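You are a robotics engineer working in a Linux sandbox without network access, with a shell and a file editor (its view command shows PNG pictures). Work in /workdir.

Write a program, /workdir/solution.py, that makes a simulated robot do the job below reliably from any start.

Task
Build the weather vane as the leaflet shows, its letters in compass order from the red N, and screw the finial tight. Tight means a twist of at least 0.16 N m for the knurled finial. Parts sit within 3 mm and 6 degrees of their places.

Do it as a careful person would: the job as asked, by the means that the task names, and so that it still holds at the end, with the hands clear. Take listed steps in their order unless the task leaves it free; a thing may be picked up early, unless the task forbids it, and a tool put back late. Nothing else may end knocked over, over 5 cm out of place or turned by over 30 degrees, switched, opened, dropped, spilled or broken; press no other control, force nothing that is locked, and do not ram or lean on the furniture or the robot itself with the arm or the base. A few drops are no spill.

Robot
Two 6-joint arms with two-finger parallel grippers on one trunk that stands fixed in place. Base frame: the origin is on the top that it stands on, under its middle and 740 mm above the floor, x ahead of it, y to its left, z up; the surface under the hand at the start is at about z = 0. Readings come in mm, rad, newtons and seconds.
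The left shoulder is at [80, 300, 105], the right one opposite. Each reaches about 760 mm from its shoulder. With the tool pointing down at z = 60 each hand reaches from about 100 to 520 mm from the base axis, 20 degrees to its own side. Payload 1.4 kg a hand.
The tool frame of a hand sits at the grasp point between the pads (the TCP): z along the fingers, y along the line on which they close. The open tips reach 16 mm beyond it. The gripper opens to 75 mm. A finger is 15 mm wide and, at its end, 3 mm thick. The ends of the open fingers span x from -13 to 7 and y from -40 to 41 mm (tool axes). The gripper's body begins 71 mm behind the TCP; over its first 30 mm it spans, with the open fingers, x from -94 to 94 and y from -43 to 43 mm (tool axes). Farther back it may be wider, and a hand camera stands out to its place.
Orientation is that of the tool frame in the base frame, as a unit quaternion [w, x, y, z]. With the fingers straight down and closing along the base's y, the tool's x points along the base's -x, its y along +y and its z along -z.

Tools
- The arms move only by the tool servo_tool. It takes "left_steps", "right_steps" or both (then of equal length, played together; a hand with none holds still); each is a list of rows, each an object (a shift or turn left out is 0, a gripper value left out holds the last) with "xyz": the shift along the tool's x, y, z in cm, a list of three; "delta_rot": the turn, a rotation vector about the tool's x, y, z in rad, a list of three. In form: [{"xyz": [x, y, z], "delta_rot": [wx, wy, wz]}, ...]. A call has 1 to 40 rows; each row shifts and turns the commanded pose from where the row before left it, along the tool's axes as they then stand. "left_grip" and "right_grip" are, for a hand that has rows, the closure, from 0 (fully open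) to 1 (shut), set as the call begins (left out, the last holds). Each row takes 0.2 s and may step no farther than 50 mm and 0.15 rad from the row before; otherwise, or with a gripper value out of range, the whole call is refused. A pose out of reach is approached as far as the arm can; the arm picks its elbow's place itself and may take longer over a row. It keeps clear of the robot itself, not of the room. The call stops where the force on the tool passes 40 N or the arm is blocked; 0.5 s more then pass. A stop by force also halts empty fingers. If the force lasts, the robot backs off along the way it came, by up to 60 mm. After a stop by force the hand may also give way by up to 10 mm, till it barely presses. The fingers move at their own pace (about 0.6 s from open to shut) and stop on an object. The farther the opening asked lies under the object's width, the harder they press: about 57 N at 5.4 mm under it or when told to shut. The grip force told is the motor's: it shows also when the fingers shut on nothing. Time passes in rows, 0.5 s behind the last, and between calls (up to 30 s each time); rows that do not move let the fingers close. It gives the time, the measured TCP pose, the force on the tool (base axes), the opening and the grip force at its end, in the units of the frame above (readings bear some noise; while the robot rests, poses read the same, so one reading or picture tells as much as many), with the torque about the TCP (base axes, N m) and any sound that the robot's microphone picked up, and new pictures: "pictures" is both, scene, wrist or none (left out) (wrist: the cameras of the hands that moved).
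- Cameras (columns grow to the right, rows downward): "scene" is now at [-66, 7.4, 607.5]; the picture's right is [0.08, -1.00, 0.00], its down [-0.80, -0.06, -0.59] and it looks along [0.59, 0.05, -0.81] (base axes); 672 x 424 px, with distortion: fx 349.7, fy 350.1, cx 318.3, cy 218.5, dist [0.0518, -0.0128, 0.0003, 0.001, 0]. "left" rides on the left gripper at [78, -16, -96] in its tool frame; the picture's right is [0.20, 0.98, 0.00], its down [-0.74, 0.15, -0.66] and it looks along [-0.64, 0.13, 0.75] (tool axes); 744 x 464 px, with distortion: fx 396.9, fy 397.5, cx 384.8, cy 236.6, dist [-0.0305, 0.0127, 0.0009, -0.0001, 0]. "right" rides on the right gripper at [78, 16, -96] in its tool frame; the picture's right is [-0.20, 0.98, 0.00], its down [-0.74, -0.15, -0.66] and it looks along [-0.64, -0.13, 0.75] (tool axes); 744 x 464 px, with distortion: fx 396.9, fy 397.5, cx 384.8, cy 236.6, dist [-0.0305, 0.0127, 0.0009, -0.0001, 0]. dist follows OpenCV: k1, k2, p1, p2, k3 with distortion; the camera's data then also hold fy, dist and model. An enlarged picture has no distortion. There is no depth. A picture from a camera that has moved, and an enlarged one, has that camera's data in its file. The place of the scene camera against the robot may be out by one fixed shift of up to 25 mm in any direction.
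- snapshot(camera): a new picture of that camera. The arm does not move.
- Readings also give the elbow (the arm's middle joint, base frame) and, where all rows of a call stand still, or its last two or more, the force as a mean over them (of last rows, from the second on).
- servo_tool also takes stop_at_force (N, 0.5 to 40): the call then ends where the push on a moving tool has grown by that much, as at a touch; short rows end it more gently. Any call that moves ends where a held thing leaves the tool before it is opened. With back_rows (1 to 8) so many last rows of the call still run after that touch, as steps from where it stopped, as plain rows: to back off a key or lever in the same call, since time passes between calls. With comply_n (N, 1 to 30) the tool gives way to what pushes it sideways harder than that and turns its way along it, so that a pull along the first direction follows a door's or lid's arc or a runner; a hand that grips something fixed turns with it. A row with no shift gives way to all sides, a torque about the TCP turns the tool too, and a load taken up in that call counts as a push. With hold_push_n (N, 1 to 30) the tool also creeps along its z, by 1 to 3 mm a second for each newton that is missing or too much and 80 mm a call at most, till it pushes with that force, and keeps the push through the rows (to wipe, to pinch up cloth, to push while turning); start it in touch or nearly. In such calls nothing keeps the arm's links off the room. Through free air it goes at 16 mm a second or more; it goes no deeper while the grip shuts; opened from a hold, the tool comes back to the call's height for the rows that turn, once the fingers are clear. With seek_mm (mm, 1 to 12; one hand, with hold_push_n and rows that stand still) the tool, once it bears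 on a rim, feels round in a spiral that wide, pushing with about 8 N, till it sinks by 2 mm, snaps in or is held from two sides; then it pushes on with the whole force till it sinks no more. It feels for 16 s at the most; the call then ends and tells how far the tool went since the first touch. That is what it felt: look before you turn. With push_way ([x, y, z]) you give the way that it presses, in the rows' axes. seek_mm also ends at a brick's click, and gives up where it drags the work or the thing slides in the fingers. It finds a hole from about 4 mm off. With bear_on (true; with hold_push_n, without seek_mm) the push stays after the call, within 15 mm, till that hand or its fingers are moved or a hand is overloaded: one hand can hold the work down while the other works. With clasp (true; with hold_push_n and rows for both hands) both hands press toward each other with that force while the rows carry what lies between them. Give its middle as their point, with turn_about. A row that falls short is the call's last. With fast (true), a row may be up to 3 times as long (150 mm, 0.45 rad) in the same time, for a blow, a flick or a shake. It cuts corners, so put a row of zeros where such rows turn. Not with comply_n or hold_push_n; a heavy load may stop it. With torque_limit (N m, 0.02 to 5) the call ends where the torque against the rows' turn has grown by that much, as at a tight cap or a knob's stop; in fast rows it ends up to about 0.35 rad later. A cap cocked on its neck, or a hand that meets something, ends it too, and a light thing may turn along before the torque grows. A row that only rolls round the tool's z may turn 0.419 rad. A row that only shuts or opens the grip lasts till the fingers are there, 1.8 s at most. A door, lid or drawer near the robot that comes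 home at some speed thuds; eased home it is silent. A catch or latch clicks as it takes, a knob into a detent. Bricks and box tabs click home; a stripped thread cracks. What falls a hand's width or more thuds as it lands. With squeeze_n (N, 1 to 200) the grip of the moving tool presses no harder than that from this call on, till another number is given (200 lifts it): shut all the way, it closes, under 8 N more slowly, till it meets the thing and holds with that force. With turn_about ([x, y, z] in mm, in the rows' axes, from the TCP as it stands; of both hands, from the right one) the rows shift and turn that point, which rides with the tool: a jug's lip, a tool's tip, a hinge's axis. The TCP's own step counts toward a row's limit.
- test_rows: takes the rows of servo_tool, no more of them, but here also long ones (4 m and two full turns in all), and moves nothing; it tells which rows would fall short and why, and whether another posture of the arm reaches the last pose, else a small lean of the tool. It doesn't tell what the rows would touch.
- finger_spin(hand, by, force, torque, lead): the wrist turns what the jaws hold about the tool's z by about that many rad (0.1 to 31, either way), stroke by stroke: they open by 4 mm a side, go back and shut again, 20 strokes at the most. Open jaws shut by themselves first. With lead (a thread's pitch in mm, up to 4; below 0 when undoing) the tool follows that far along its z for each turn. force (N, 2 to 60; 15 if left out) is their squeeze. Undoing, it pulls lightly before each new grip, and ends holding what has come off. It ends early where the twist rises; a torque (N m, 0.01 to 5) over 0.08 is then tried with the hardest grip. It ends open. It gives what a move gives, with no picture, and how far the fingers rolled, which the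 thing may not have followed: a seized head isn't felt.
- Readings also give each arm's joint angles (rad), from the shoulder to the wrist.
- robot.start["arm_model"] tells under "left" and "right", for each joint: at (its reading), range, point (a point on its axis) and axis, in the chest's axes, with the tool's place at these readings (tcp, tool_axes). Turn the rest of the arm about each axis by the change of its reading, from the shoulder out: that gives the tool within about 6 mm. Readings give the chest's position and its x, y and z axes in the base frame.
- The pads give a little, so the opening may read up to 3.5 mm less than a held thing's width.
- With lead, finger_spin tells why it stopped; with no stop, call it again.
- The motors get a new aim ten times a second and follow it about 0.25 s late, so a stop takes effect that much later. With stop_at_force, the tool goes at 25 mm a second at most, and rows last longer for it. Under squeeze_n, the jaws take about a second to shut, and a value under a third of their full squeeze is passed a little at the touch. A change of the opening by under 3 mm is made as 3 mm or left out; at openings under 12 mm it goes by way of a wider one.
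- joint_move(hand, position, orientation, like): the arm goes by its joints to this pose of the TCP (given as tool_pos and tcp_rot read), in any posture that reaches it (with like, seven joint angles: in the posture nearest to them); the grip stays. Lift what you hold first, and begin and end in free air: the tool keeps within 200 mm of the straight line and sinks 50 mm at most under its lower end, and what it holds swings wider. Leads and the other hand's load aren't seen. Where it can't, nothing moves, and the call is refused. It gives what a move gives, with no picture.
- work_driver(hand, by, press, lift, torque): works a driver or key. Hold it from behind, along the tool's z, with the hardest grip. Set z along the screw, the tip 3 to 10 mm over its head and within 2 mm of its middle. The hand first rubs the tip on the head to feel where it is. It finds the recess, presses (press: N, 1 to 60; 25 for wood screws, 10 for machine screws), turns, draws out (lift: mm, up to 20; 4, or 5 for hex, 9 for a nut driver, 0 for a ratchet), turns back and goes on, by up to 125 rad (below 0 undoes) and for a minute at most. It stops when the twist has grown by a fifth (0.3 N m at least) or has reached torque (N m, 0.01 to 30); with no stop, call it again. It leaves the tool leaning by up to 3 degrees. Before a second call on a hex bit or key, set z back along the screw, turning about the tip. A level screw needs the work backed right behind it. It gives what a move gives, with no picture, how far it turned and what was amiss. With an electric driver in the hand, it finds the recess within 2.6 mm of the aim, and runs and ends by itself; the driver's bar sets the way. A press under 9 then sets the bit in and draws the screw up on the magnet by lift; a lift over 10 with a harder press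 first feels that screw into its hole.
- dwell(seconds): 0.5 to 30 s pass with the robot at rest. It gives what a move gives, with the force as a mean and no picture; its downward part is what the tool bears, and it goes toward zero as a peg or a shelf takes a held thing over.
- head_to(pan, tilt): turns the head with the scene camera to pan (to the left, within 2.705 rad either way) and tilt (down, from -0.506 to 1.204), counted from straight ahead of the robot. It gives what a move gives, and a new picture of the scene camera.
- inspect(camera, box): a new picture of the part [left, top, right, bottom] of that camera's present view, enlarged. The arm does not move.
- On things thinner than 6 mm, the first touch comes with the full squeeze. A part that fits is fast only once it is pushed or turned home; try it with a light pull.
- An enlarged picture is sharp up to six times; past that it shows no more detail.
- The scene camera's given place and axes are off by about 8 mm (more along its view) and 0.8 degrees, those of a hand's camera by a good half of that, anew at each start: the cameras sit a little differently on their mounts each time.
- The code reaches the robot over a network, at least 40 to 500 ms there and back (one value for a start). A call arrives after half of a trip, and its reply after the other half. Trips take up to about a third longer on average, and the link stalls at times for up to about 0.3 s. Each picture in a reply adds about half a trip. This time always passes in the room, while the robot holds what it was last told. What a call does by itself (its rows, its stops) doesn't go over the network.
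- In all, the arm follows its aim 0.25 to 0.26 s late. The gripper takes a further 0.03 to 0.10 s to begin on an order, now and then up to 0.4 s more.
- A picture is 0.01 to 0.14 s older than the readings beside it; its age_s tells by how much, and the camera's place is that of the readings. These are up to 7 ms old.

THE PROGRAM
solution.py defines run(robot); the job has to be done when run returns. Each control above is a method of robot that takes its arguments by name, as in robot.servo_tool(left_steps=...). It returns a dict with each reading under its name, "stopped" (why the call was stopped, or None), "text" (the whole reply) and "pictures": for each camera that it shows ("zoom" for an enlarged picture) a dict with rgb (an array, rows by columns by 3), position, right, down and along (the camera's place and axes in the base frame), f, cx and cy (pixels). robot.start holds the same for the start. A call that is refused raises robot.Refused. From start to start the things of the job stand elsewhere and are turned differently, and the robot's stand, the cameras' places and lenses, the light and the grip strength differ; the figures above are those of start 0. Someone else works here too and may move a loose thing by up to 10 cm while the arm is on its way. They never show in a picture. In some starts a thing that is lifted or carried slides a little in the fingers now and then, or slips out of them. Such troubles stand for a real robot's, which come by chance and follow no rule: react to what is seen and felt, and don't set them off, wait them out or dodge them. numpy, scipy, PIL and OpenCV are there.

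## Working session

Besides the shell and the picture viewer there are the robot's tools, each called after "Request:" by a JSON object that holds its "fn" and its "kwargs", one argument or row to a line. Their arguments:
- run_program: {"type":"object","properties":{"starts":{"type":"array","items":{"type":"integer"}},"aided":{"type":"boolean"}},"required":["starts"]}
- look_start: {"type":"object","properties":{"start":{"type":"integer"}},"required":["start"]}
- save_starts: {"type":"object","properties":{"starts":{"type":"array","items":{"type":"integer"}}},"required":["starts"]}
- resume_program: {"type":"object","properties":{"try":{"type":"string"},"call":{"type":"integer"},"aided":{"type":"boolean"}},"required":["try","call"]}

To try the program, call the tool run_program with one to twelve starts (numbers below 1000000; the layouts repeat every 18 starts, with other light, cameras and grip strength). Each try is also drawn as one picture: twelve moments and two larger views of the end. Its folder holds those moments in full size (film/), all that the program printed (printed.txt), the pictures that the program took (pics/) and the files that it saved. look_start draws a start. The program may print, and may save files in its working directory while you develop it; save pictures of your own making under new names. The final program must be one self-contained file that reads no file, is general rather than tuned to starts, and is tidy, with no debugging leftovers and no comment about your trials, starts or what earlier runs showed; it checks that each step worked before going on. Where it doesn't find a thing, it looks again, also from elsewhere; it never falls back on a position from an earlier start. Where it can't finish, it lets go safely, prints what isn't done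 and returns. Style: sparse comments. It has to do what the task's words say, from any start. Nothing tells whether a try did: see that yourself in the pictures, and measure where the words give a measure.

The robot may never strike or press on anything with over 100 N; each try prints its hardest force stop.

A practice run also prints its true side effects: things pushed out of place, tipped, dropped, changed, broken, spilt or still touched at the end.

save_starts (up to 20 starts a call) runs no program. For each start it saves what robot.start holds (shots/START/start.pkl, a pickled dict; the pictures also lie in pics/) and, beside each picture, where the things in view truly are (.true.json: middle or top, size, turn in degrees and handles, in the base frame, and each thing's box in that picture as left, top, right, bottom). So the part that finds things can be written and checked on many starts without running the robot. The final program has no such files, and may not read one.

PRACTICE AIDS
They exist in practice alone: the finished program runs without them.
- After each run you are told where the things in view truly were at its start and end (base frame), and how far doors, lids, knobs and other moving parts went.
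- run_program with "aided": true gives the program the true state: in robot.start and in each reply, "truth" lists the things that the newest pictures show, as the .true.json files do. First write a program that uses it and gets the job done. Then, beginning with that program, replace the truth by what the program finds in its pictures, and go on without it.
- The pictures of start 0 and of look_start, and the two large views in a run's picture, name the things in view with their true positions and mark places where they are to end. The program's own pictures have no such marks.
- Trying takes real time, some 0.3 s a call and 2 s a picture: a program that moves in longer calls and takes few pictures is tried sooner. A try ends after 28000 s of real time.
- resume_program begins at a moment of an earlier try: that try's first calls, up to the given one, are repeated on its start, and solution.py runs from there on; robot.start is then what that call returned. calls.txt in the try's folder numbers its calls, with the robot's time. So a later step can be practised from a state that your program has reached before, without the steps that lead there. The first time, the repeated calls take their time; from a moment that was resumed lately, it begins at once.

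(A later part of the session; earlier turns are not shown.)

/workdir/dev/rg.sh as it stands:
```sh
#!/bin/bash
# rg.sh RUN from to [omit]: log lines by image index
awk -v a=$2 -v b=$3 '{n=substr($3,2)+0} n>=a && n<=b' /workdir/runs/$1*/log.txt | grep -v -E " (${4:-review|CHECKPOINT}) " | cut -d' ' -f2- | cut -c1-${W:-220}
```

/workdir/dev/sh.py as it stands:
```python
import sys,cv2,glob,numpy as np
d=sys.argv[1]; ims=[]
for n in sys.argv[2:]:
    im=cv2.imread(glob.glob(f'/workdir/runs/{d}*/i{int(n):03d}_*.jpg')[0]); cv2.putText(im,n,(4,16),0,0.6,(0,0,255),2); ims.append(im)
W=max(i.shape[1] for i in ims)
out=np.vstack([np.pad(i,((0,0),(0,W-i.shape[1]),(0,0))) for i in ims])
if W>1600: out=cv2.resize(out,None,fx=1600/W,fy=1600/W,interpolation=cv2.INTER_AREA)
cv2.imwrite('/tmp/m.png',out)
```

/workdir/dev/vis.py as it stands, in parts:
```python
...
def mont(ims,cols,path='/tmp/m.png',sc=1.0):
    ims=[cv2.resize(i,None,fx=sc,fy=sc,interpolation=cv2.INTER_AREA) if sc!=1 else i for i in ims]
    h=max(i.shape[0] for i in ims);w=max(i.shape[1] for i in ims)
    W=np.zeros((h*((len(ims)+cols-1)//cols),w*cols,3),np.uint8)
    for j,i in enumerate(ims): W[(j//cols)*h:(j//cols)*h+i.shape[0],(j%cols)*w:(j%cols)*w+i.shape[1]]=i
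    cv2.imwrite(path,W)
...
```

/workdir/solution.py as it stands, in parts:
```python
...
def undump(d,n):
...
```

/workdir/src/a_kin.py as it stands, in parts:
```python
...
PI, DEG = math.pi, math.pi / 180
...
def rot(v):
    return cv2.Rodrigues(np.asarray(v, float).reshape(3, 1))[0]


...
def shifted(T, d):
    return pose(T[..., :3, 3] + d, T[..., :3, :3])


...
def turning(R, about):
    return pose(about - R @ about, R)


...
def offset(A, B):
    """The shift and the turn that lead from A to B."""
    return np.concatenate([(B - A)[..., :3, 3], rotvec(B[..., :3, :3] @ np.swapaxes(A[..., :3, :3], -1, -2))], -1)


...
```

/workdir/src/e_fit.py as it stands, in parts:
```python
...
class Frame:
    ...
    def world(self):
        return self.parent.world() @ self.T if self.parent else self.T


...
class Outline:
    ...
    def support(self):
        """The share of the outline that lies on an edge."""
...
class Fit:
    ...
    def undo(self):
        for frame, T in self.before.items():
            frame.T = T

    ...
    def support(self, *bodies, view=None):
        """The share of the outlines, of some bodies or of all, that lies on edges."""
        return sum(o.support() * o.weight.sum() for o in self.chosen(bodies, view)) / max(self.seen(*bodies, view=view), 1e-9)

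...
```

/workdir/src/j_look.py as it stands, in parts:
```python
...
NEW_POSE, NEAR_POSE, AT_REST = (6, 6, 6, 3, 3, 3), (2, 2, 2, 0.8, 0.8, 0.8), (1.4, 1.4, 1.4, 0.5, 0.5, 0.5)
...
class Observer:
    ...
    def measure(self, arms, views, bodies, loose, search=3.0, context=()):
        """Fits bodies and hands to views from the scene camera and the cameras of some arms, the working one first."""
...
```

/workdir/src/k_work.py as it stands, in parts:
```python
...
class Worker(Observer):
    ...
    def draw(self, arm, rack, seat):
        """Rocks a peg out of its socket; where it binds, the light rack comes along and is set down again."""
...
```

View /tmp/m.png

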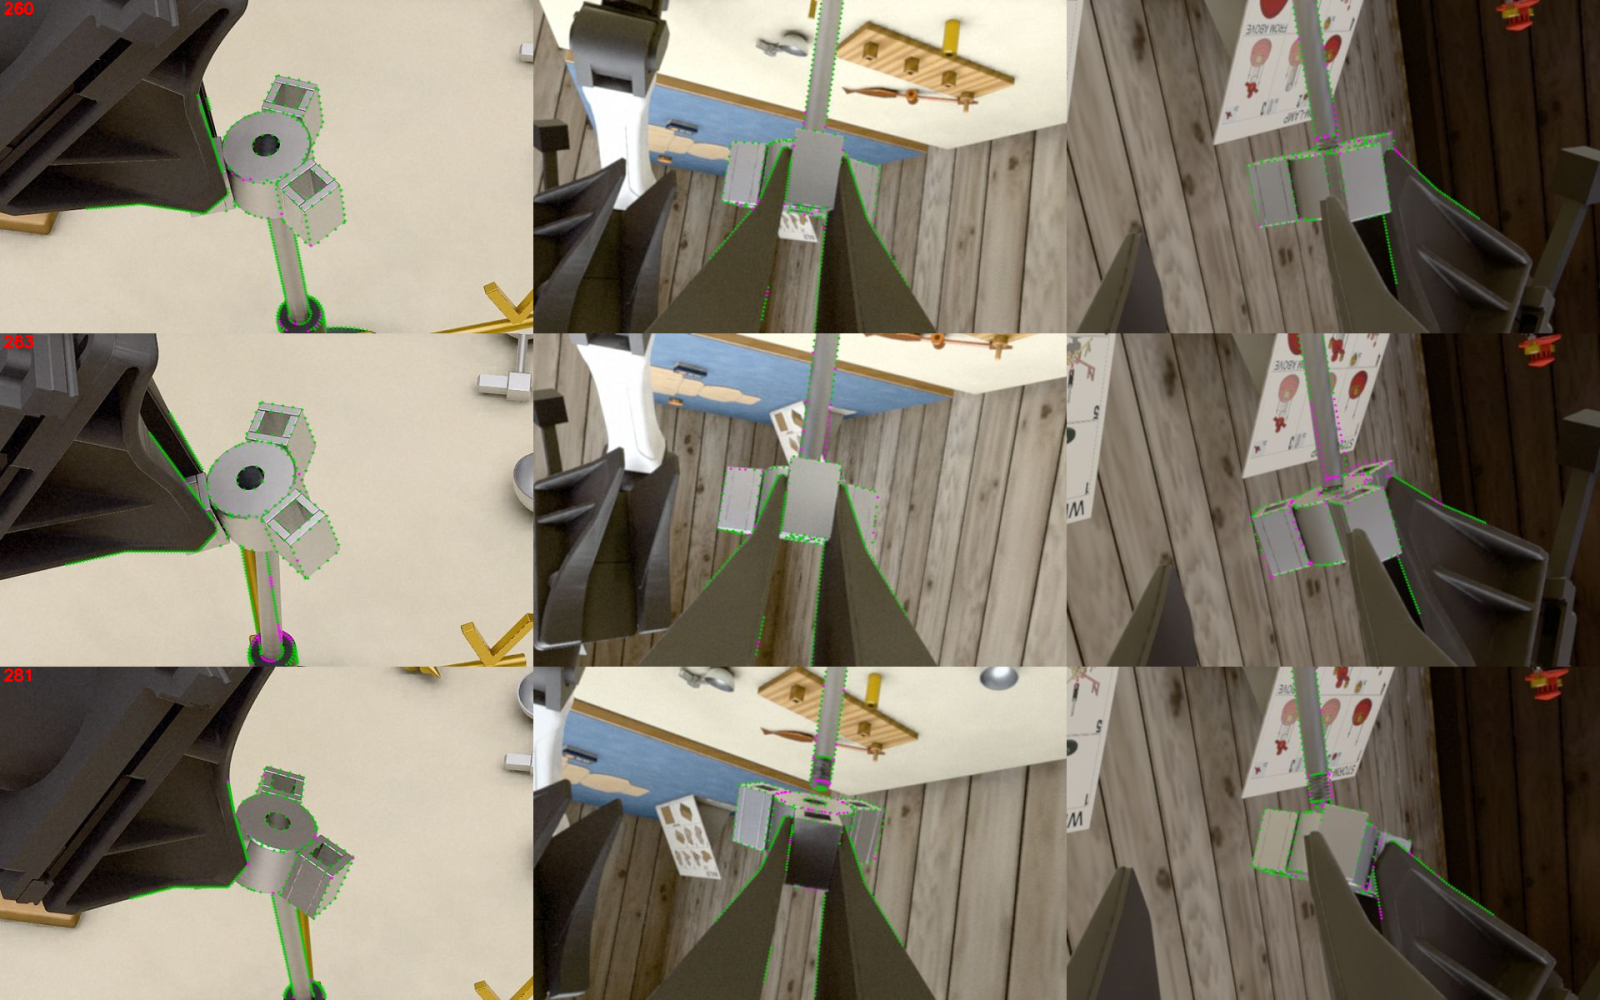

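```bash
cd /workdir && cat dev/und.py | head -20; cat > /tmp/t.py <<'EOT'
import sys; sys.path.insert(0,'/workdir')
from solution import *
import solution as S
np.set_printoptions(precision=2,suppress=True,linewidth=200)
for n in (257,258,259,260,261,281,284,287,290,293,302,305,308,311,314,317,326,329,332):
    a=undump('029_start45',n); arm=a[1][0]
    print(n,arm.read,((arm.order-arm.read)*1000).round(),arm.way,(arm.lag[1]*1000).round(),(arm.lag[-1]*1000).round(), arm.frame.T[:3,3].round())
EOT
python /tmp/t.py; grep -h " seated " runs/02[89]*/log.txt | sed 's/.*seated //' | awk '{print}' | sed -E 's/\[/ /g; s/\]/ /g' | awk '{n=NF; printf "%s%s:%s ", $1,$2,$(n-3)} END {print ""}'
```

```text
exec(open('/workdir/dev/vis.py').read()); exec(open('/workdir/dev/hooks.py').read())
SHOW=False
def note(*a): print(*map(_fmt,a))
257 [-1.1  -0.51  1.62  1.26  0.13  0.16] [ -2. -16.  22. -36.   9.   2.] [ 1. -1.  1. -1.  1.  1.] [-2. 23. 22.  9.  9.  2.] [-10. -16. -15. -34.  -4. -16.] [146. 104. 286.]
258 [-1.11 -0.54  1.69  1.2   0.12  0.15] [ -3. -16.  20. -35.  11.   3.] [-1. -1.  1. -1.  1.  1.] [-2. 23. 20.  9. 11.  3.] [ -3. -16. -15. -35.  -4. -16.] [145. 100. 278.]
259 [-1.11 -0.54  1.69  1.2   0.12  0.15] [ -3. -14.  21. -36.   9.   1.] [ 1. -1.  1. -1.  1.  1.] [-3. 23. 21.  9.  9.  1.] [ -3. -14. -15. -36.  -4. -16.] [146. 101. 279.]
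260 [-1.11 -0.57  1.75  1.16  0.12  0.15] [ -0. -16.  22. -34.  12.   1.] [ 1. -1.  1. -1.  1.  1.] [-3. 23. 21.  9.  9.  1.] [ -3. -14. -15. -36.  -4. -16.] [146. 100. 267.]
261 [-1.11 -0.71  1.96  0.91  0.15  0.15] [ 5. 39. 70. 48. -7.  8.] [ 1. -1.  1. -1.  1.  1.] [-3. 23. 21.  9.  9.  1.] [ -3. -14. -15. -36.  -4. -16.] [148.  87. 259.]
281 [-1.31 -0.53  1.65  1.21 -0.19 -0.18] [  7. -11.  16. -33.  12.  12.] [ 1. -1.  1. -1.  1.  1.] [ 7. 17. 16.  7. 12. 12.] [ -4. -11. -17. -33.  -8. -10.] [140.  95. 286.]
284 [-1.47 -0.96  2.17  0.71 -0.37 -0.15] [ -0.  -1.   6. -32.   0.   6.] [-1. -1.  1. -1.  1.  1.] [ 7. 17.  6.  7.  0.  6.] [ -0.  -1. -17. -32.  -8. -10.] [139.  99. 269.]
287 [-1.46 -0.92  2.12  0.75 -0.41 -0.15] [  8.  -7.  15. -38.   6.   5.] [ 1. -1.  1. -1.  1.  1.] [ 8. 17. 15.  7.  6.  5.] [ -0.  -7. -17. -38.  -8. -10.] [144.  99. 272.]
290 [-1.46 -0.95  2.17  0.7  -0.41 -0.16] [ 10.  -3.  20. -21.   8.   6.] [ 1. -1.  1. -1.  1.  1.] [ 8. 17. 15.  7.  6.  5.] [ -0.  -7. -17. -38.  -8. -10.] [144.  97. 266.]
293 [-1.46 -0.95  2.18  0.69 -0.4  -0.16] [14. 15. 17. 32. 16. -3.] [ 1  1  1  1  1 -1] [ 8. 17. 15.  7.  6.  5.] [ -0.  -7. -17. -38.  -8. -10.] [144.  95. 265.]
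302 [-1.49 -0.88  2.08  0.79 -0.45 -0.17] [  6.  -5.  11. -34.   9.   5.] [-1. -1.  1. -1.  1.  1.] [ 8. 17. 11.  7.  9.  5.] [  6.  -5. -17. -34.  -8. -10.] [141.  98. 279.]
305 [-1.54 -0.86  2.08  0.81 -0.54 -0.21] [ 18.  -9.  20. -34.  21.  16.] [ 1. -1.  1. -1.  1.  1.] [18. 17. 20.  7. 21. 16.] [  6.  -9. -17. -34.  -8. -10.] [140.  97. 276.]
308 [-1.56 -0.86  2.09  0.8  -0.57 -0.2 ] [ 11.  -8.  22. -25.   2.  15.] [ 1. -1.  1. -1. -1.  1.] [11. 17. 22.  7. 21. 15.] [  6.  -8. -17. -25.   2. -10.] [144.  98. 275.]
311 [-1.51 -0.86  2.08  0.81 -0.49 -0.18] [ 18.  -7.  18. -20.  23.  12.] [ 1. -1.  1. -1.  1.  1.] [18. 17. 18.  7. 23. 12.] [  6.  -7. -17. -20.   2. -10.] [142.  98. 272.]
314 [-1.51 -0.87  2.08  0.81 -0.48 -0.18] [ 20.  -6.  18. -22.  21.  14.] [ 1. -1.  1. -1.  1.  1.] [20. 17. 18.  7. 21. 14.] [  6.  -6. -17. -22.   2. -10.] [142.  99. 272.]
317 [-1.51 -0.89  2.13  0.75 -0.48 -0.18] [18. -5. 29.  4. 20. 14.] [ 1. -1.  1. -1.  1.  1.] [20. 17. 18.  7. 21. 14.] [  6.  -6. -17. -22.   2. -10.] [143.  95. 270.]
326 [-1.52 -0.84  2.05  0.84 -0.5  -0.19] [  9.  -5.  13. -28.  11.   7.] [ 1. -1.  1. -1.  1.  1.] [ 9. 17. 13.  7. 11.  7.] [  6.  -5. -17. -28.   2. -10.] [142.  99. 278.]
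329 [-1.55 -0.86  2.08  0.82 -0.54 -0.2 ] [ 13. -10.  20. -31.  12.  13.] [ 1. -1.  1. -1.  1.  1.] [13. 17. 20.  7. 12. 13.] [  6. -10. -17. -31.   2. -10.] [140.  97. 273.]
332 [-1.54 -0.9   2.13  0.74 -0.54 -0.2 ] [ 8. -0. 27.  6. 11. 11.] [ 1. -1.  1. -1.  1.  1.] [13. 17. 20.  7. 12. 13.] [  6. -10. -17. -31.   2. -10.] [142.  95. 272.]
longsleeve:-0.47 four-wayhub:-0.6 eastletter:0.17 westletter:0.08 southletter:-0.52 northletter:0.14 longsleeve:0.01 three-wayhub:0.07 windcup:-0.13 windcup:-0.05 longsleeve:-0.23 four-wayhub:-0.47 eastletter:0.06 northletter:0.24 westletter:0.26 southletter:-0.21 longsleeve:-0.18 three-wayhub:-0.16 windcup:-0.15 windcup:-0.26 windcup:0.25 brasssleeve:-0.13 fishpointer:-0.48 finial0.86:-1.81 longsleeve:-0.46 four-wayhub:0.33 southletter:-0.27 eastletter:-0.02 westletter:0.07 northletter:0.06 longsleeve:-4.36 three-wayhub:1.24 windcup:-0.24 windcup:-0.11 windcup:0.34 brasssleeve:-0.16 fishpointer:0.45 finial0.84:-0.36 longsleeve:0.05 four-wayhub:-0.17 southletter:0.17 westletter:-0.22 northletter:0.06 eastletter:0.3 longsleeve:0.24 three-wayhub:-3.22 windcup:-0.5 windcup:-0.13 longsleeve:0.21 four-wayhub:-0.19 eastletter:0.19 westletter:0.11 northletter:0.09 longsleeve:-0.4 four-wayhub:-0.21 westletter:-1.96 northletter:-0.49 longsleeve:0.18 four-wayhub:0.37 longsleeve:-1.12 four-wayhub:-0.89 eastletter:-1.35 westletter:0.35 southletter:-0.3 northletter:0.41 longsleeve:-0.29 three-wayhub:-0.67 windcup:-0.38 windcup:-0.31 windcup:-0.29 brasssleeve:-0.26 fishpointer:-0.85 finial0.83:1.53 longsleeve:-0.4 four-wayhub:-0.86 eastletter:0.08 westletter:-0.32 northletter:-0.17 southletter:0.22 longsleeve:-0.41 longsleeve:0.15 four-wayhub:-0.67 northletter:-0.04 eastletter:-0.49 southletter:-0.17 westletter:-0.33 longsleeve:-0.28 three-wayhub:-0.52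 windcup:-0.02 windcup:-0.83 windcup:-0.03 brasssleeve:-0.96 fishpointer:-0.44 finial0.78:2.99 
```

```bash
cd /workdir && python dev/sh.py 029_start45 314 317 365 && W=330 dev/rg.sh 029_start45 314 317; ls runs/029_start45/film | head -20
```

```text
c683 i314 measure ((three- (0.58/320 0.58/262 0.79/213)) (foot (0.97/84 0.40/112 0.53/109)) (long s (0.06/27 0.00/0 0.00/0))) ([3.37 0.78 -4.92 0.71] [-0.52 -0.68 -2.11 1.32] [3.49 0.98 0 0] [-0.84 0.09 0.31 1.37])
c683 i315 off [0.45 0.98 4.59] [0.15 0.16 -0.49] [0.18 0.12 0.27]
c687 i315 measure ((three- (0.73/319 0.58/264 0.83/285)) (foot (0.99/90 0.37/116 0.53/117)) (long s (0.24/26 0.00/0 0.00/0))) ([0.9 0.62 0.22 1.24] [-0.2 -0.41 -0.08 0.7] [-0.06 -0.01 -0 0] [-0.47 -0.08 0.21 0.84])
c687 i316 measure ((three- (0.70/321 0.69/262 0.77/280)) (foot (0.98/86 0.40/117 0.53/120)) (long s (0.21/39 0.00/0 0.00/0))) ([3.43 1.22 -3.29 1.49] [-0.98 -0.3 -2.52 1.5] [2.82 0.82 0 0] [-0.37 -0.14 0.3 0.86])
c687 i317 measure ((three- (0.70/319 0.61/266 0.83/285)) (foot (0.99/98 0.36/108 0.49/113)) (long s (0.84/18 0.00/0 0.00/0))) ([-0.8 0.11 2.79 0.99] [-4.14 -0.47 5.12 2] [-2.64 -0.75 -0 0] [-0.29 -0.13 0.17 0.86])
00_0s.png
01_35s.png
02_106s.png
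03_160s.png
04_223s.png
05_316s.png
06_404s.png
07_569s.png
08_791s.png
09_977s.png
10_1141s.png
11_1273s.png
```

View /tmp/m.png

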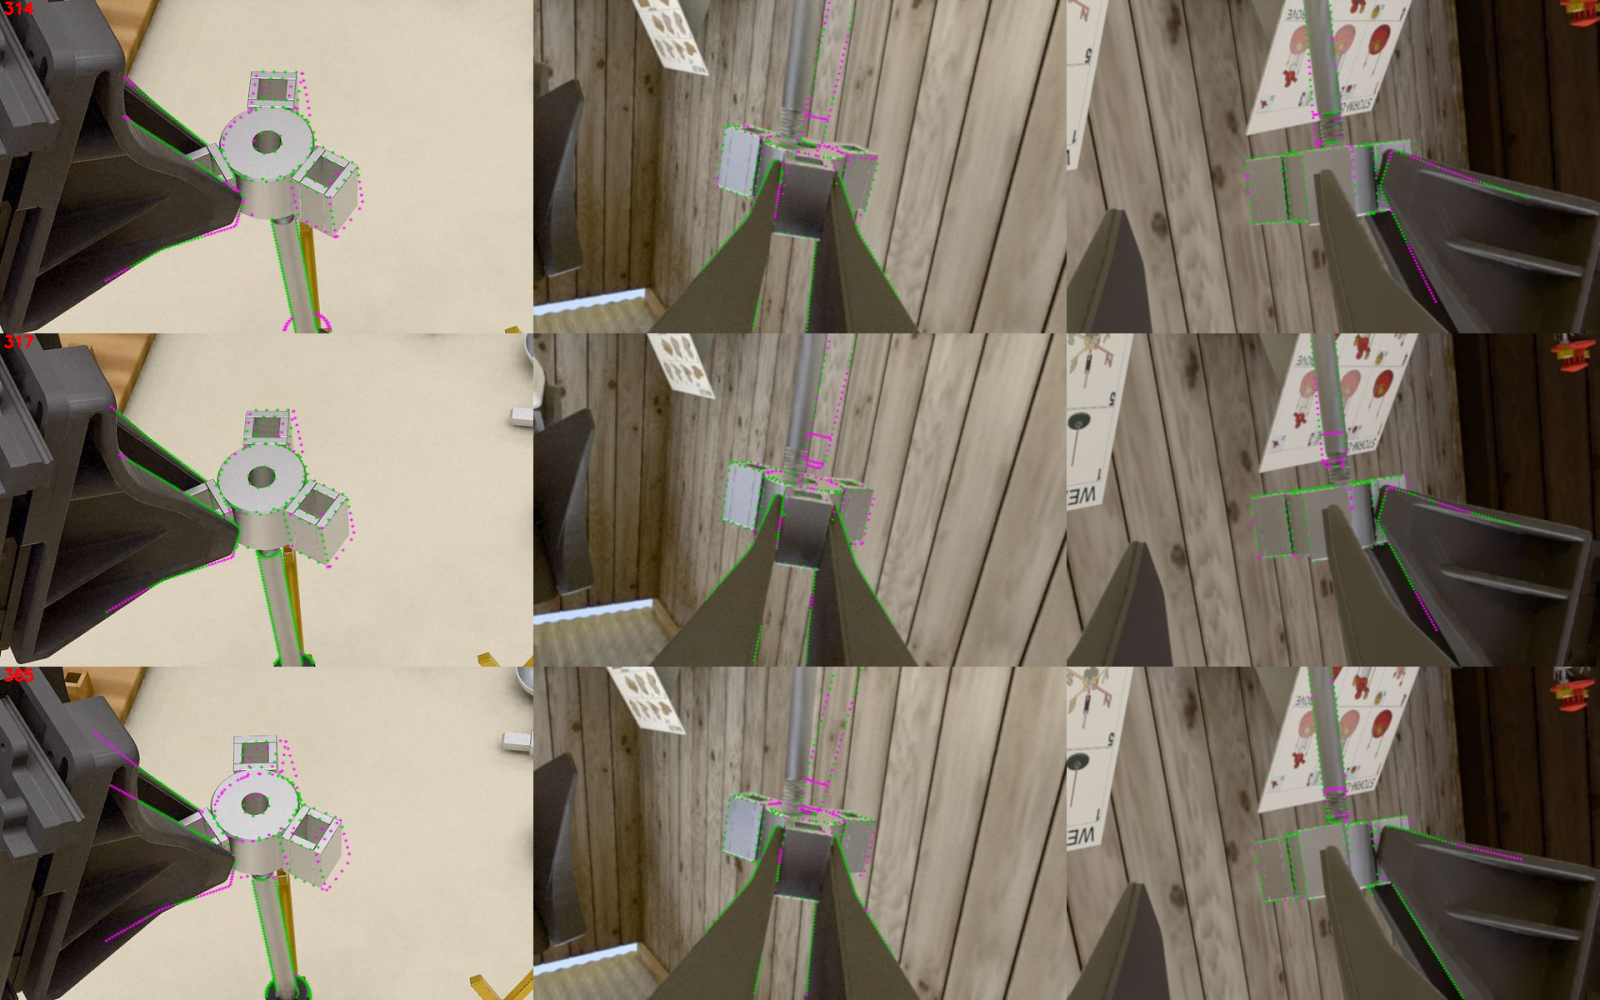

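```bash
cd /workdir && cat dev/t_gauge.py; W=300 dev/rg.sh 029_start45 281 284;  W=300 dev/rg.sh 029_start45 288 294
```

```text
exec(open('/workdir/dev/und.py').read())
run=sys.argv[1]; ims=[]
for n in sys.argv[2:]:
    new=n.endswith('n'); n=int(n.rstrip('n'))
    w,arms,views,bodies,loose,search,context=undump(run,n); part,host=bodies[:2]
    w.views_of=lambda *a:views
    for a in arms: a.learn=lambda:None
    if host is w.bench.foot: site=min(w.sites(part.kind,host),key=lambda s:apart(s.goal(),part.world())[1])
    else: site=min(w.sites(part.kind,host),key=lambda s:apart(s.goal(),part.world())[0])
    print('--',n); w.gauge(Plan(part=part,site=site),arms,search,new)
    ims+=[draw(v,bodies+arms[0].fingers) for v in views]+[np.zeros((9,9,3),np.uint8)]*(3-len(views))
mont(ims,3,sc=0.7)
c647 i281 measure ((three- (0.90/284 0.76/267 0.84/216)) (foot (0.98/80 0.80/118 0.81/115)) (long s (0.84/30 0.00/0 0.00/0))) ([1.31 0.19 -1.49 0.67] [-5.74 7.3 3.43 3.59] [0.15 0.05 0 0] [0.23 -0.02 -0.29 0.17])
c647 i282 off [6.04 1.23 6.88] [-0.06 -24.8 0.02] [0.12 0.08 0.14]
c651 i282 measure ((three- (0.89/323 0.65/262 0.82/275)) (foot (1.00/74 0.28/116 0.77/110)) (long s (0.72/26 0.00/0 0.00/0))) ([-0.46 1.32 -2.06 2.35] [-1.08 -0.17 0.67 0.58] [0.26 0.12 0 0] [-0.53 0.35 -0.07 1.52])
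c651 i283 measure ((three- (0.89/323 0.67/259 0.80/273)) (foot (0.99/73 0.54/116 0.81/110)) (long s (0.32/31 0.00/0 0.00/0))) ([0.03 1.43 -2.58 2.06] [-2.21 1.1 0.6 1.59] [1.84 0.54 0 0] [-0.44 0.2 -0.06 1.28])
c651 i284 measure ((three- (0.56/329 0.66/267 0.77/269)) (foot (0.99/73 0.25/108 0.49/100)) (long s (0.89/23 0.00/0 0.00/0))) ([-3.16 -0.73 2.15 7.91] [-14.1 6.6 22.2 7.23] [-0.23 -0.04 -0 0] [-0.1 0.23 -0.65 1.47])
c655 i288 off [-0.35 -0.06 5.61] [-0.36 -0.17 0.02] [0.15 0.1 0.17]
c659 i288 measure ((three- (0.92/321 0.61/253 0.79/263)) (foot (0.98/86 0.43/120 0.72/119)) (long s (0.32/32 0.00/0 0.00/0))) ([0.3 0.04 -0.19 0.84] [0.88 1.22 0.13 0.15] [0.02 0.04 0 0] [-0.15 0.14 -0.27 0.96])
c659 i289 measure ((three- (0.64/333 0.58/251 0.80/274)) (foot (0.98/84 0.37/121 0.47/119)) (long s (0.25/37 0.00/0 0.00/0))) ([-0.57 -0.3 0.84 4.31] [-3.74 5.07 13.7 4.61] [1.34 0.42 0 0] [-0.55 0.29 0.59 1.85])
c659 i290 measure ((three- (0.64/328 0.67/269 0.64/278)) (foot (0.98/85 0.33/113 0.50/107)) (long s (0.82/24 0.00/0 0.00/0))) ([-4.22 -1.29 6.11 3.85] [-4.36 10.2 20.4 5.35] [-1.91 -0.52 -0 0] [-0.21 -0.02 0.46 1.73])
c659 i291 off [-1.97 0.72 0.34] [0.04 1.35 0.03] [0.15 0.1 0.18]
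c663 i291 measure ((three- (0.94/321 0.43/256 0.72/284)) (foot (0.99/87 0.11/121 0.69/117)) (long s (0.32/31 0.00/0 0.00/0))) ([0.03 0.36 1.68 1.08] [-0.02 0.23 0.23 0.28] [-0.3 -0.1 -0 0] [-0.11 0.56 -0.19 1.12])
c663 i292 measure ((three- (0.69/337 0.54/252 0.73/280)) (foot (0.98/85 0.36/120 0.67/115)) (long s (0.25/39 0.00/0 0.00/0))) ([1.2 0.63 -0.13 3.66] [-4.43 3.35 9.03 3.99] [1.7 0.48 0 0] [-0.53 0.39 0.57 1.69])
c663 i293 measure ((three- (0.69/327 0.58/268 0.64/283)) (foot (0.99/89 0.32/112 0.51/109)) (long s (0.89/23 0.00/0 0.00/0))) ([-3.09 -0.66 6.2 3.2] [-4.14 7.49 14.4 3.57] [-2.12 -0.63 -0 0] [-0.03 0.1 0.09 1.05])
c663 i294 off [-3.64 3.27 6.19] [2.47 3.51 -0.74] [0.17 0.12 0.21]
c667 i294 measure ((three- (0.70/320 0.54/262 0.81/271)) (foot (0.98/103 0.31/113 0.53/102)) (long s (0.90/30 0.00/0 0.00/0))) ([-0.01 -0.66 -2.37 1.94] [0.07 -0.23 1.15 0.5] [0.05 0 -0 0] [-0.8 0.15 0.24 2.05])
```

```bash
cd /workdir && cat > /tmp/t.py <<'EOT'
exec(open('/workdir/dev/und.py').read())
w,arms,views,bodies,loose,search,context=undump('029_start45',int(sys.argv[1])); part,host=bodies[:2]
rng=np.random.default_rng(0); res=[]
_n=note
def note(*a): pass
T0=arms[0].frame.T; tip=part.world()[:3,3]
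for k in range(30):
    arms[0].frame.T=shifted(turning(rot(rng.normal(0,1.5*DEG,3)*(k>0)),tip)@T0,rng.normal(0,3,3)*(k>0))
    fit=w.measure(arms,views,bodies,{**loose,arms[0].frame:NEW_POSE,host:(1,1,.01,.01,.01,.01)},5.0)
    res.append((fit.support(),[round(fit.support(b,view=v),2) for b in bodies[:2] for v in views],offset(T0,arms[0].frame.T)*(1,1,1,57,57,57),(part.world()-host.world())[:3,3],{f:f.T for f in fit.before}))
    fit.undo()
_n(*res[0][:4])
res.sort(key=lambda r:-r[0])
for r in res[:8]: _n(*r[:4])
for f,T in res[0][4].items(): f.T=T
mont([draw(v,bodies+arms[0].fingers) for v in views],2,sc=1)
EOT
python /tmp/t.py 282
```

```text
0.78 (0.88 0.65 0.81 1 0.42 0.82) [-0.14 1.41 -2.49 -1.55 1.73 -1.17] [-4.47 0.75 252.7]
0.79 (0.89 0.65 0.79 0.99 0.5 0.79) [-1 1.14 -1.23 -1.51 1.74 -1.17] [-4.59 0.77 253.9]
0.79 (0.89 0.66 0.81 0.99 0.43 0.81) [-0.14 1.41 -2.47 -1.44 1.64 -1.11] [-4.67 0.7 252.7]
0.79 (0.89 0.65 0.81 0.99 0.44 0.81) [-0.14 1.41 -2.48 -1.45 1.66 -1.1] [-4.66 0.7 252.7]
0.79 (0.88 0.65 0.82 0.99 0.43 0.82) [-0.14 1.4 -2.49 -1.6 1.76 -1.17] [-4.38 0.77 252.7]
0.79 (0.89 0.67 0.79 1 0.44 0.78) [-1.13 1.09 -1 -1.39 1.63 -1.03] [-4.78 0.71 254]
0.79 (0.89 0.64 0.82 0.99 0.4 0.8) [-0.15 1.4 -2.49 -1.71 1.84 -1.24] [-4.18 0.81 252.8]
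0.79 (0.88 0.65 0.82 0.99 0.43 0.82) [-0.14 1.41 -2.49 -1.61 1.78 -1.19] [-4.33 0.78 252.7]
0.78 (0.88 0.65 0.81 1 0.43 0.83) [-0.12 1.42 -2.51 -1.53 1.71 -1.16] [-4.51 0.74 252.7]
```

View /tmp/m.png

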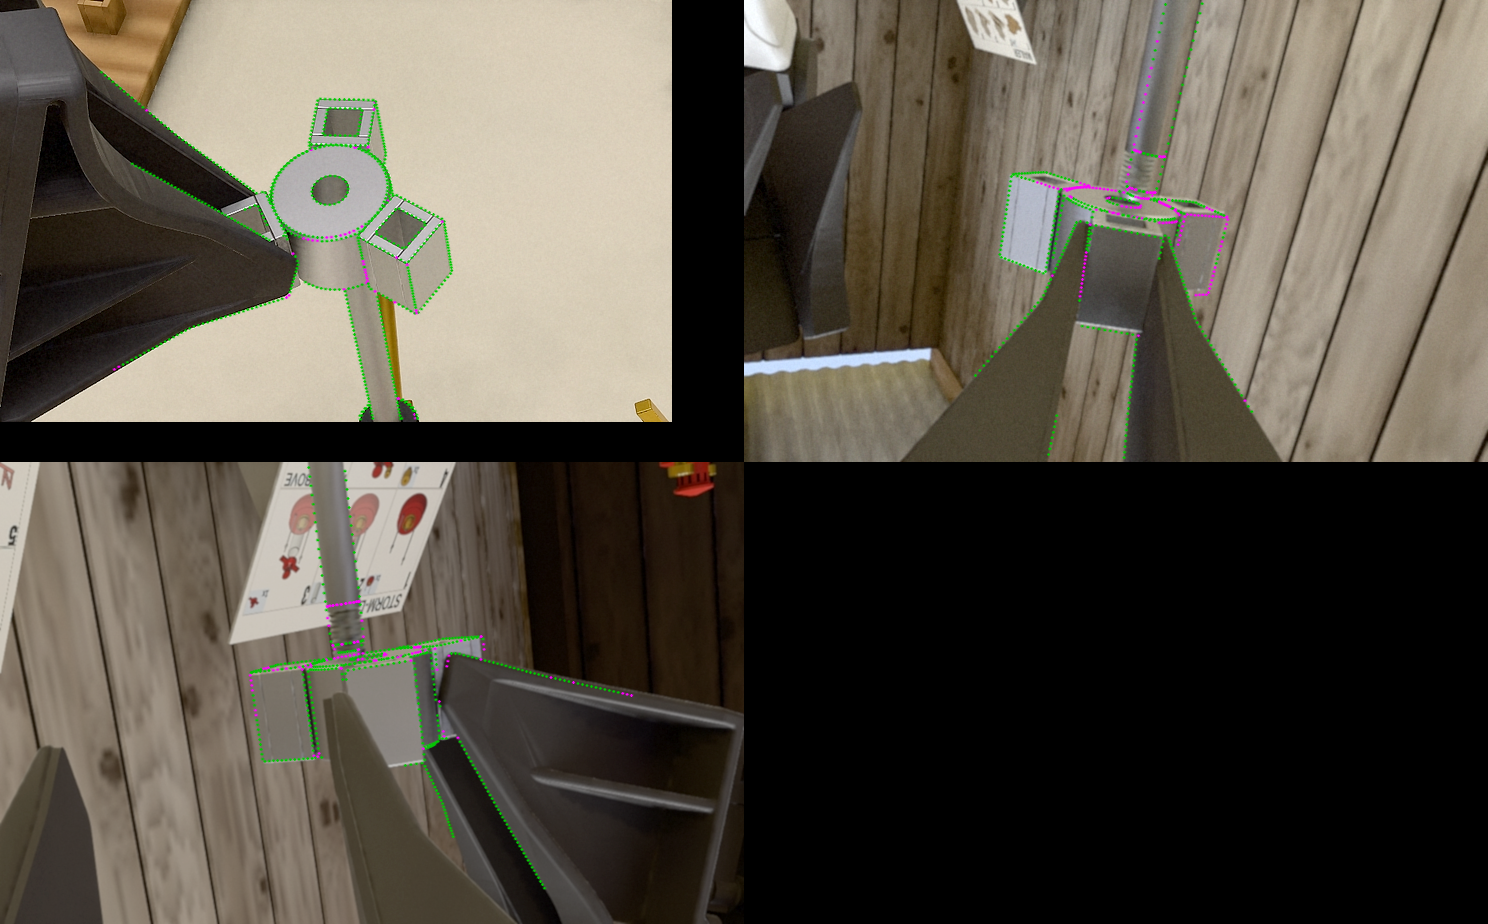

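```bash
cd /workdir && cat > /tmp/t.py <<'EOT'
exec(open('/workdir/dev/und.py').read())
w,arms,views,bodies,loose,search,context=undump('029_start45',int(sys.argv[1])); part,host=bodies[:2]
_n=note
def note(*a): pass
print(host.T[:3,3], arms[0].mount.T[:3,3], arms[1].frame.T[:3,3])
for name,vs,L in (('mount',views,{arms[0].mount:(4,4,4,2,2,2)}),('foot',views,{host:(5,5,.01,.01,.01,.01)}),('foot tilt',views,{host:(5,5,2,2,2,.01)}),('watch',views,{arms[1].frame:NEW_POSE}),('two',views[:2],{host:(5,5,.01,.01,.01,.01)}),('two',views[1:],{}),('one',views[1:2],{})):
  for s in (5.,10.):
    fit=w.measure(arms,vs,bodies,{**loose,arms[0].frame:NEW_POSE,**L},s)
    _n(name,s,fit.support(),[round(fit.support(b,view=v),2) for b in bodies[:2] for v in vs],(part.world()-host.world())[:3,3],[offset(T,f.T)*(1,1,1,57,57,57) for f,T in fit.before.items() if f in L or f is arms[0].frame])
    fit.undo()
EOT
python /tmp/t.py 282; python /tmp/t.py 259
```

```text
[156.43  72.13   0.  ] [ 86.14 -13.02 -94.79] [ 97.26 -79.47 261.47]
mount 5 0.79 (0.9 0.62 0.8 0.99 0.49 0.8) [-3.74 1.13 252.7] ([0.4 1.63 -3.34 -0.75 1.27 -0.82] [0.38 -2.77 -2.08 0.61 -0.38 -2.09])
mount 10 0.79 (0.9 0.62 0.8 0.99 0.49 0.8) [-3.74 1.13 252.7] ([0.4 1.63 -3.34 -0.75 1.27 -0.82] [0.38 -2.77 -2.08 0.61 -0.38 -2.09])
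foot 5 0.79 (0.89 0.66 0.81 1 0.44 0.82) [-4.76 0.67 252.6] ([-0.06 1.43 -2.55 -1.4 1.57 -1.07] [1.28 0.4 0 -0 -0 0])
foot 10 0.79 (0.89 0.66 0.81 1 0.44 0.82) [-4.76 0.67 252.6] ([-0.06 1.43 -2.55 -1.4 1.57 -1.07] [1.28 0.4 0 -0 -0 0])
foot tilt 5 0.8 (0.89 0.64 0.82 0.88 0.6 0.79) [-0.83 3.85 252.6] ([-0.08 1.45 -2.53 -1.32 1.55 -1.03] [-2.64 -2.76 -0.01 -0.94 1.01 0])
foot tilt 10 0.8 (0.89 0.64 0.82 0.88 0.6 0.79) [-0.83 3.85 252.6] ([-0.08 1.45 -2.53 -1.32 1.55 -1.03] [-2.64 -2.76 -0.01 -0.94 1.01 0])
watch 5 0.8 (0.89 0.66 0.79 0.99 0.53 0.79) [-4.68 0.73 254] ([-1 1.13 -1.19 -1.56 1.7 -1.21] [-3.3 0.18 2.65 -0.67 -0.69 -0.73])
watch 10 0.8 (0.89 0.66 0.79 0.99 0.53 0.79) [-4.68 0.73 254] ([-1 1.13 -1.19 -1.56 1.7 -1.21] [-3.3 0.18 2.65 -0.67 -0.69 -0.73])
two 5 0.81 (0.89 0.72 0.99 0.69) [-6.53 0.33 252.8] ([-0.77 1.53 -1.38 0.2 0.74 -0.19] [2.94 0.83 0 -0 -0 -0])
two 10 0.81 (0.89 0.72 0.99 0.69) [-6.53 0.33 252.8] ([-0.77 1.53 -1.38 0.2 0.74 -0.19] [2.94 0.83 0 -0 -0 -0])
two 5 0.76 (0.78 0.77 0.57 0.78) [-4.53 -2.33 252] ([-1.1 -1.66 -2.58 0.02 0.84 -1.24])
two 10 0.76 (0.78 0.77 0.57 0.78) [-4.53 -2.33 252] ([-1.1 -1.66 -2.58 0.02 0.84 -1.24])
one 5 0.73 (0.71 0.77) [-7.53 1.34 252.9] ([-5.22 2.64 -1.35 0.72 1.27 0.03])
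one 10 0.73 (0.71 0.77) [-7.53 1.34 252.9] ([-5.22 2.64 -1.35 0.72 1.27 0.03])
[154.88  71.94   0.01] [ 86.14 -13.02 -94.79] [ 98.78 -88.04 253.77]
mount 5 0.88 (0.93 0.86 0.83 0.98 0.97 0.71) [-0.66 0.51 256.9] ([0.26 0 -0.75 0.58 -0.1 -0.07] [0.41 1.58 0.35 0.56 -0.54 0.42])
mount 10 0.88 (0.93 0.86 0.83 0.98 0.97 0.71) [-0.66 0.51 256.9] ([0.26 0 -0.75 0.58 -0.1 -0.07] [0.41 1.58 0.35 0.56 -0.54 0.42])
foot 5 0.88 (0.92 0.86 0.82 0.98 0.97 0.75) [-0.71 0.47 256.9] ([-0.06 -0.13 -0.17 -0.02 -0.29 -0.43] [0.01 0.01 0 0 0 -0])
foot 10 0.88 (0.92 0.86 0.82 0.98 0.97 0.75) [-0.71 0.47 256.9] ([-0.06 -0.13 -0.17 -0.02 -0.29 -0.43] [0.01 0.01 0 0 0 -0])
foot tilt 5 0.87 (0.93 0.86 0.82 0.97 0.96 0.71) [-0.33 0.47 256.8] ([-0.46 -0.3 0.43 -0.1 -0.28 -0.46] [-0.83 -0.09 0.75 0.01 0.1 -0])
foot tilt 10 0.87 (0.93 0.86 0.82 0.97 0.96 0.71) [-0.33 0.47 256.8] ([-0.46 -0.3 0.43 -0.1 -0.28 -0.46] [-0.83 -0.09 0.75 0.01 0.1 -0])
watch 5 0.87 (0.92 0.86 0.82 0.98 0.97 0.73) [-0.68 0.48 257] ([-0.1 -0.1 -0.14 -0.01 -0.26 -0.39] [0.16 0.03 -0.18 0.14 0.02 0.14])
watch 10 0.87 (0.92 0.86 0.82 0.98 0.97 0.73) [-0.68 0.48 257] ([-0.1 -0.1 -0.14 -0.01 -0.26 -0.39] [0.16 0.03 -0.18 0.14 0.02 0.14])
two 5 0.92 (0.92 0.85 0.97 0.95) [-0.71 0.56 257.1] ([-0.42 -0.16 0.29 0.47 -0.11 -0.01] [-0.11 -0.03 0 0 0 -0])
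two 10 0.92 (0.92 0.85 0.97 0.95) [-0.71 0.56 257.1] ([-0.42 -0.16 0.29 0.47 -0.11 -0.01] [-0.11 -0.03 0 0 0 -0])
two 5 0.84 (0.86 0.82 0.97 0.74) [-0.75 0.48 256.7] ([0.09 -0.28 -0.59 -0.43 -0.41 -0.6])
two 10 0.84 (0.86 0.82 0.97 0.74) [-0.75 0.48 256.7] ([0.09 -0.28 -0.59 -0.43 -0.41 -0.6])
one 5 0.9 (0.88 0.96) [-1.35 2.13 257.4] ([-0.76 1.08 0.5 0.32 -0.13 0.04])
one 10 0.9 (0.88 0.96) [-1.35 2.13 257.4] ([-0.76 1.08 0.5 0.32 -0.13 0.04])
```

```bash
cd /workdir && python /tmp/t.py 312; python /tmp/t.py 285; W=330 dev/rg.sh 029_start45 265 281 | cut -c1-260
```

```text
[158.93  72.83   0.  ] [ 86.14 -13.02 -94.79] [ 90.53 -71.82 275.01]
mount 5 0.63 (0.69 0.58 0.76 0.98 0.27 0.48) [-0.27 0.22 255.7] ([0.14 0.19 0.06 1.13 -0.83 0.72] [2.12 -4.19 2.07 -0.39 -1.11 -1.8])
mount 10 0.63 (0.69 0.58 0.76 0.98 0.27 0.48) [-0.27 0.22 255.7] ([0.14 0.19 0.06 1.13 -0.83 0.72] [2.12 -4.19 2.07 -0.39 -1.11 -1.8])
foot 5 0.61 (0.64 0.56 0.77 0.98 0.38 0.5) [-0.82 -0.45 253.5] ([2.14 0.51 -3.15 -0.3 0.24 0.03] [2.3 0.65 0 -0 -0 -0])
foot 10 0.6 (0.6 0.56 0.79 0.96 0.37 0.52) [-0.89 -0.6 252] ([3.35 0.82 -4.83 -0.44 0.18 0.09] [3.64 1.03 0 -0 0 -0])
foot tilt 5 0.66 (0.81 0.63 0.68 0.32 0.48 0.79) [-4.62 10.9 252.8] ([0.74 0.56 -0.8 2.54 -1.47 0.83] [5.21 -9.67 2.04 -3.66 -0.79 -0])
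foot tilt 10 0.66 (0.81 0.65 0.65 0.33 0.4 0.86) [-4.75 10.8 252.2] ([1.04 0.66 -1.22 2.61 -1.53 0.92] [5.69 -9.47 2.2 -3.67 -0.81 -0])
watch 5 0.61 (0.59 0.55 0.8 0.99 0.37 0.6) [0.8 -0.34 253.8] ([2 0.24 -3.15 -1.44 1.09 -0.3] [-3.85 0.35 3.15 -1.4 2.06 -1.9])
watch 10 0.62 (0.53 0.64 0.81 0.99 0.38 0.66) [1.05 -0.38 253.4] ([2.28 0.18 -3.43 -2.36 1.39 -0.3] [-4.36 1.33 6.14 -2.21 3.05 -2.34])
two 5 0.76 (0.94 0.67 0.94 0.44) [-5.46 0.16 252.9] ([1.85 1.04 -2.18 3.97 -2.46 1.54] [7.54 2.19 0 -0 0 0])
two 10 0.76 (0.94 0.67 0.94 0.44) [-5.46 0.16 252.9] ([1.85 1.04 -2.18 3.97 -2.46 1.54] [7.54 2.19 0 -0 0 0])
two 5 0.64 (0.71 0.74 0.46 0.49) [-1.54 -4.34 255.5] ([-1.14 -3.77 -1.34 0.48 -2.06 0.28])
two 10 0.64 (0.71 0.74 0.46 0.49) [-1.54 -4.34 255.5] ([-1.14 -3.77 -1.34 0.48 -2.06 0.28])
one 5 0.76 (0.76 0.77) [5.37 -15.8 254.6] ([4.65 -14.1 -3.17 0.89 -4.63 -0.33])
one 10 0.76 (0.76 0.77) [5.37 -15.8 254.6] ([4.65 -14.1 -3.17 0.89 -4.63 -0.33])
[158.27  72.67   0.  ] [ 86.14 -13.02 -94.79] [ 95.05 -78.37 261.78]
mount 5 0.81 (0.91 0.75 0.8 0.91 0.45 0.82) [0.44 -0.22 257.6] ([-0.25 -0.37 -0.35 0.67 -0.37 0.04] [-0.5 0.17 0.21 0.66 -0.17 -0.61])
mount 10 0.72 (0.92 0.3 0.81 0.91 0.31 0.8) [0.45 -0.23 257.6] ([-0.2 -0.41 -0.47 0 0.15 -0.03] [-4.91 -4.36 2.2 3.15 0.67 -6.11])
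foot 5 0.79 (0.92 0.67 0.8 0.92 0.45 0.71) [0.39 -0.19 258.1] ([-0.83 -0.55 0.46 0.11 0.08 -0.09] [-0.39 -0.14 0 -0 -0 0])
foot 10 0.61 (0.72 0.45 0.62 0.99 0.21 0.65) [-2.55 -2.08 257.7] ([0.37 -0.25 -1.51 -3.01 2.4 -2.35] [2.75 0.79 0 -0 -0 -0])
foot tilt 5 0.8 (0.93 0.7 0.78 0.93 0.5 0.79) [2.28 1.14 257.7] ([-0.78 -0.55 0.44 0.24 -0.09 -0.08] [-2.21 -1.45 0.36 -0.38 0.54 0])
foot tilt 10 0.73 (0.93 0.72 0.81 0.24 0.48 0.53) [-8.99 12.3 256.5] ([-0.69 -0.51 0.33 0.33 -0.16 -0.02] [9.16 -12.6 1.45 -5.17 -1.17 -0])
watch 5 0.79 (0.92 0.71 0.8 0.95 0.43 0.77) [0.13 -0.3 257.4] ([-0.33 -0.43 -0.2 0.19 -0.07 -0.1] [0 4.03 1.9 -0.64 0.07 -0.78])
watch 10 0.65 (0.6 0.54 0.83 0.96 0.2 0.73) [-1.78 -2.89 259.5] ([-0.81 -0.75 -0.06 -4.05 3.2 -3.25] [-9.74 6.56 13.4 -3.88 1.45 -4.05])
two 5 0.85 (0.93 0.81 0.99 0.49) [-1.04 -0.26 258] ([-1.12 -0.53 1.04 1.25 -0.79 0.36] [1.01 0.23 0 -0 -0 -0])
two 10 0.8 (0.91 0.81 0.95 0.38) [-8.84 -2.58 259.3] ([-1.96 -0.84 2.22 0.83 -0.52 0.23] [7.79 2.22 -0 -0 0 0])
two 5 0.75 (0.82 0.74 0.45 0.8) [0.63 -2.8 257.3] ([0.31 -2.34 -0.29 0.45 -1.35 -1.83])
two 10 0.77 (0.83 0.73 0.58 0.82) [-4.18 -10.6 256.2] ([-4.9 -11.4 -0.72 1.76 -1.7 -0.25])
one 5 0.77 (0.8 0.72) [-6.44 7.07 256.2] ([-7.02 6.22 -0.22 2.03 -0.07 0.13])
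one 10 0.83 (0.83 0.83) [0.45 -15.9 256.1] ([-0.18 -15.6 -2.08 -0.87 -1.9 -0.89])
c634 i265 DELIVER slide 4.58 0
c634 i265 post right 15 3.01
c636 i265 locate right 0.68 2 1 [4.72 2.06]
c638 i266 measure ((foot (0.92/230 0.84/196)) (long s (0.83/130 0.00/0))) ([-0.01 -0.83 1.33 0.64] [0.41 0.03 0 0])
c640 i267 locate left 0.67 8 6 [3.24 0.35]
c644 i268 measure ((three- (0.10/282 0.34/158 0.31/278)) (foot (0.81/105 0.81/117 0.87/100)) (long s (0.89/29 0.00/0 0.00/0))) ([0.77 -2.55 -0.2 1.29] [-0.86 0.01 0.28 0.35] [-0.1 -0.04 -0 0] [2.64 0.06 -0.97 4.35])
c644 i269 measure ((three- (0.10/277 0.25/216 0.32/282)) (foot (0.81/106 0.82/117 0.79/95)) (long s (0.89/28 0.00/0 0.00/0))) ([0.65 -2.51 -0.05 1.2] [1.93 -1.91 5.36 1.87] [-0.11 -0.04 -0 0] [1.5 0.24 -1.45 2.51])
c644 i270 measure ((three- (0.10/289 0.21/207 0.60/299)) (foot (0.80/107 0.82/117 0.66/79)) (long s (0.89/29 0.00/0 0.00/0))) ([0.79 -2.57 -0.2 1.22] [3.37 -11 12.6 3.21] [-0.11 -0.03 -0 0] [0.57 1.17 -0.56 4.33])
c644 i271 measure ((three- (0.23/285 0.43/171 0.37/197)) (foot (0.82/98 0.81/118 0.80/102)) (long s (0.87/28 0.00/0 0.00/0))) ([0.66 -2.55 -0.07 1.39] [0.19 1.26 0.5 0.85] [-0.22 -0.06 -0 0] [1.88 0.21 -0.72 3.05])
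c644 i272 measure ((three- (0.11/285 0.34/190 0.23/209)) (foot (0.72/115 0.80/117 0.79/116)) (long s (0.84/30 0.00/0 0.00/0))) ([0.68 -2.45 -0 1.17] [-1.84 -1.98 -5.97 0.81] [0.13 0.03 0 0] [-0.01 0.17 -0.73 2.72])
c644 i273 measure ((three- (0.11/289 0.20/220 0.25/242)) (foot (0.82/104 0.81/117 0.81/118)) (long s (0.89/29 0.00/0 0.00/0))) ([0.84 -2.62 -0.24 1.25] [-1.88 -3.61 -7.72 0.71] [-0.08 -0.03 0 0] [0.57 0.72 -0.16 1.5])
c644 i274 measure ((three- (0.08/276 0.27/202 0.33/282)) (foot (0.78/109 0.78/117 0.79/96)) (long s (0.90/30 0.00/0 0.00/0))) ([0.59 -2.44 0.06 1.28] [-3.27 -3.76 2.37 0.19] [-0.01 -0.01 0 0] [0.6 -0.18 -0.88 1.28])
c644 i275 measure ((three- (0.36/285 0.26/241 0.36/277)) (foot (0.93/85 0.76/125 0.84/100)) (long s (0.87/28 0.00/0 0.00/0))) ([1.66 -2.3 -2.02 3.01] [3.82 5.55 2.93 1.61] [-0.2 -0.05 -0 0] [3.71 -0.3 -1.6 4.03])
c644 i276 measure ((three- (0.15/261 0.48/164 0.32/194)) (foot (0.72/122 0.80/117 0.81/117)) (long s (0.90/30 0.00/0 0.00/0))) ([0.79 -2.51 -0.19 0.97] [-1.42 0.28 -7.69 0.49] [-0.01 -0 0 0] [-1.77 0.04 -3.74 1.05])
c647 i277 measure ((three- (0.46/276 0.39/248 0.45/180))) ([0.39 -3.64 -0.9 4.09] [-0.5 0.56 -1.35 0.52] [5.86 0.46 -4.44 12])
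c647 i278 measure ((three- (0.39/297 0.67/275 0.49/204))) ([-1.37 -3.89 3.18 1.13] [-1.13 0.32 -2.42 1] [4.43 0.22 0.63 1.92])
c647 i279 measure ((three- (0.21/276 0.43/208 0.24/224))) ([-3.17 -4.1 -1.45 1.21] [-2.76 1.45 -2.88 1.74] [6.06 0.15 -2.33 4.86])
c647 i280 measure ((three- (0.89/286 0.84/267 0.70/222))) ([0.03 -2.84 0.76 0.85] [-1.39 1.05 -3.64 1.52] [-2.39 0.22 -1.89 0.84])
c647 i281 measure ((three- (0.90/284 0.76/267 0.84/216)) (foot (0.98/80 0.80/118 0.81/115)) (long s (0.84/30 0.00/0 0.00/0))) ([1.31 0.19 -1.49 0.67] [-5.74 7.3 3.43 3.59] [0.15 0.05 0 0] [0.23 -0.02 -0.29 0.17])
```

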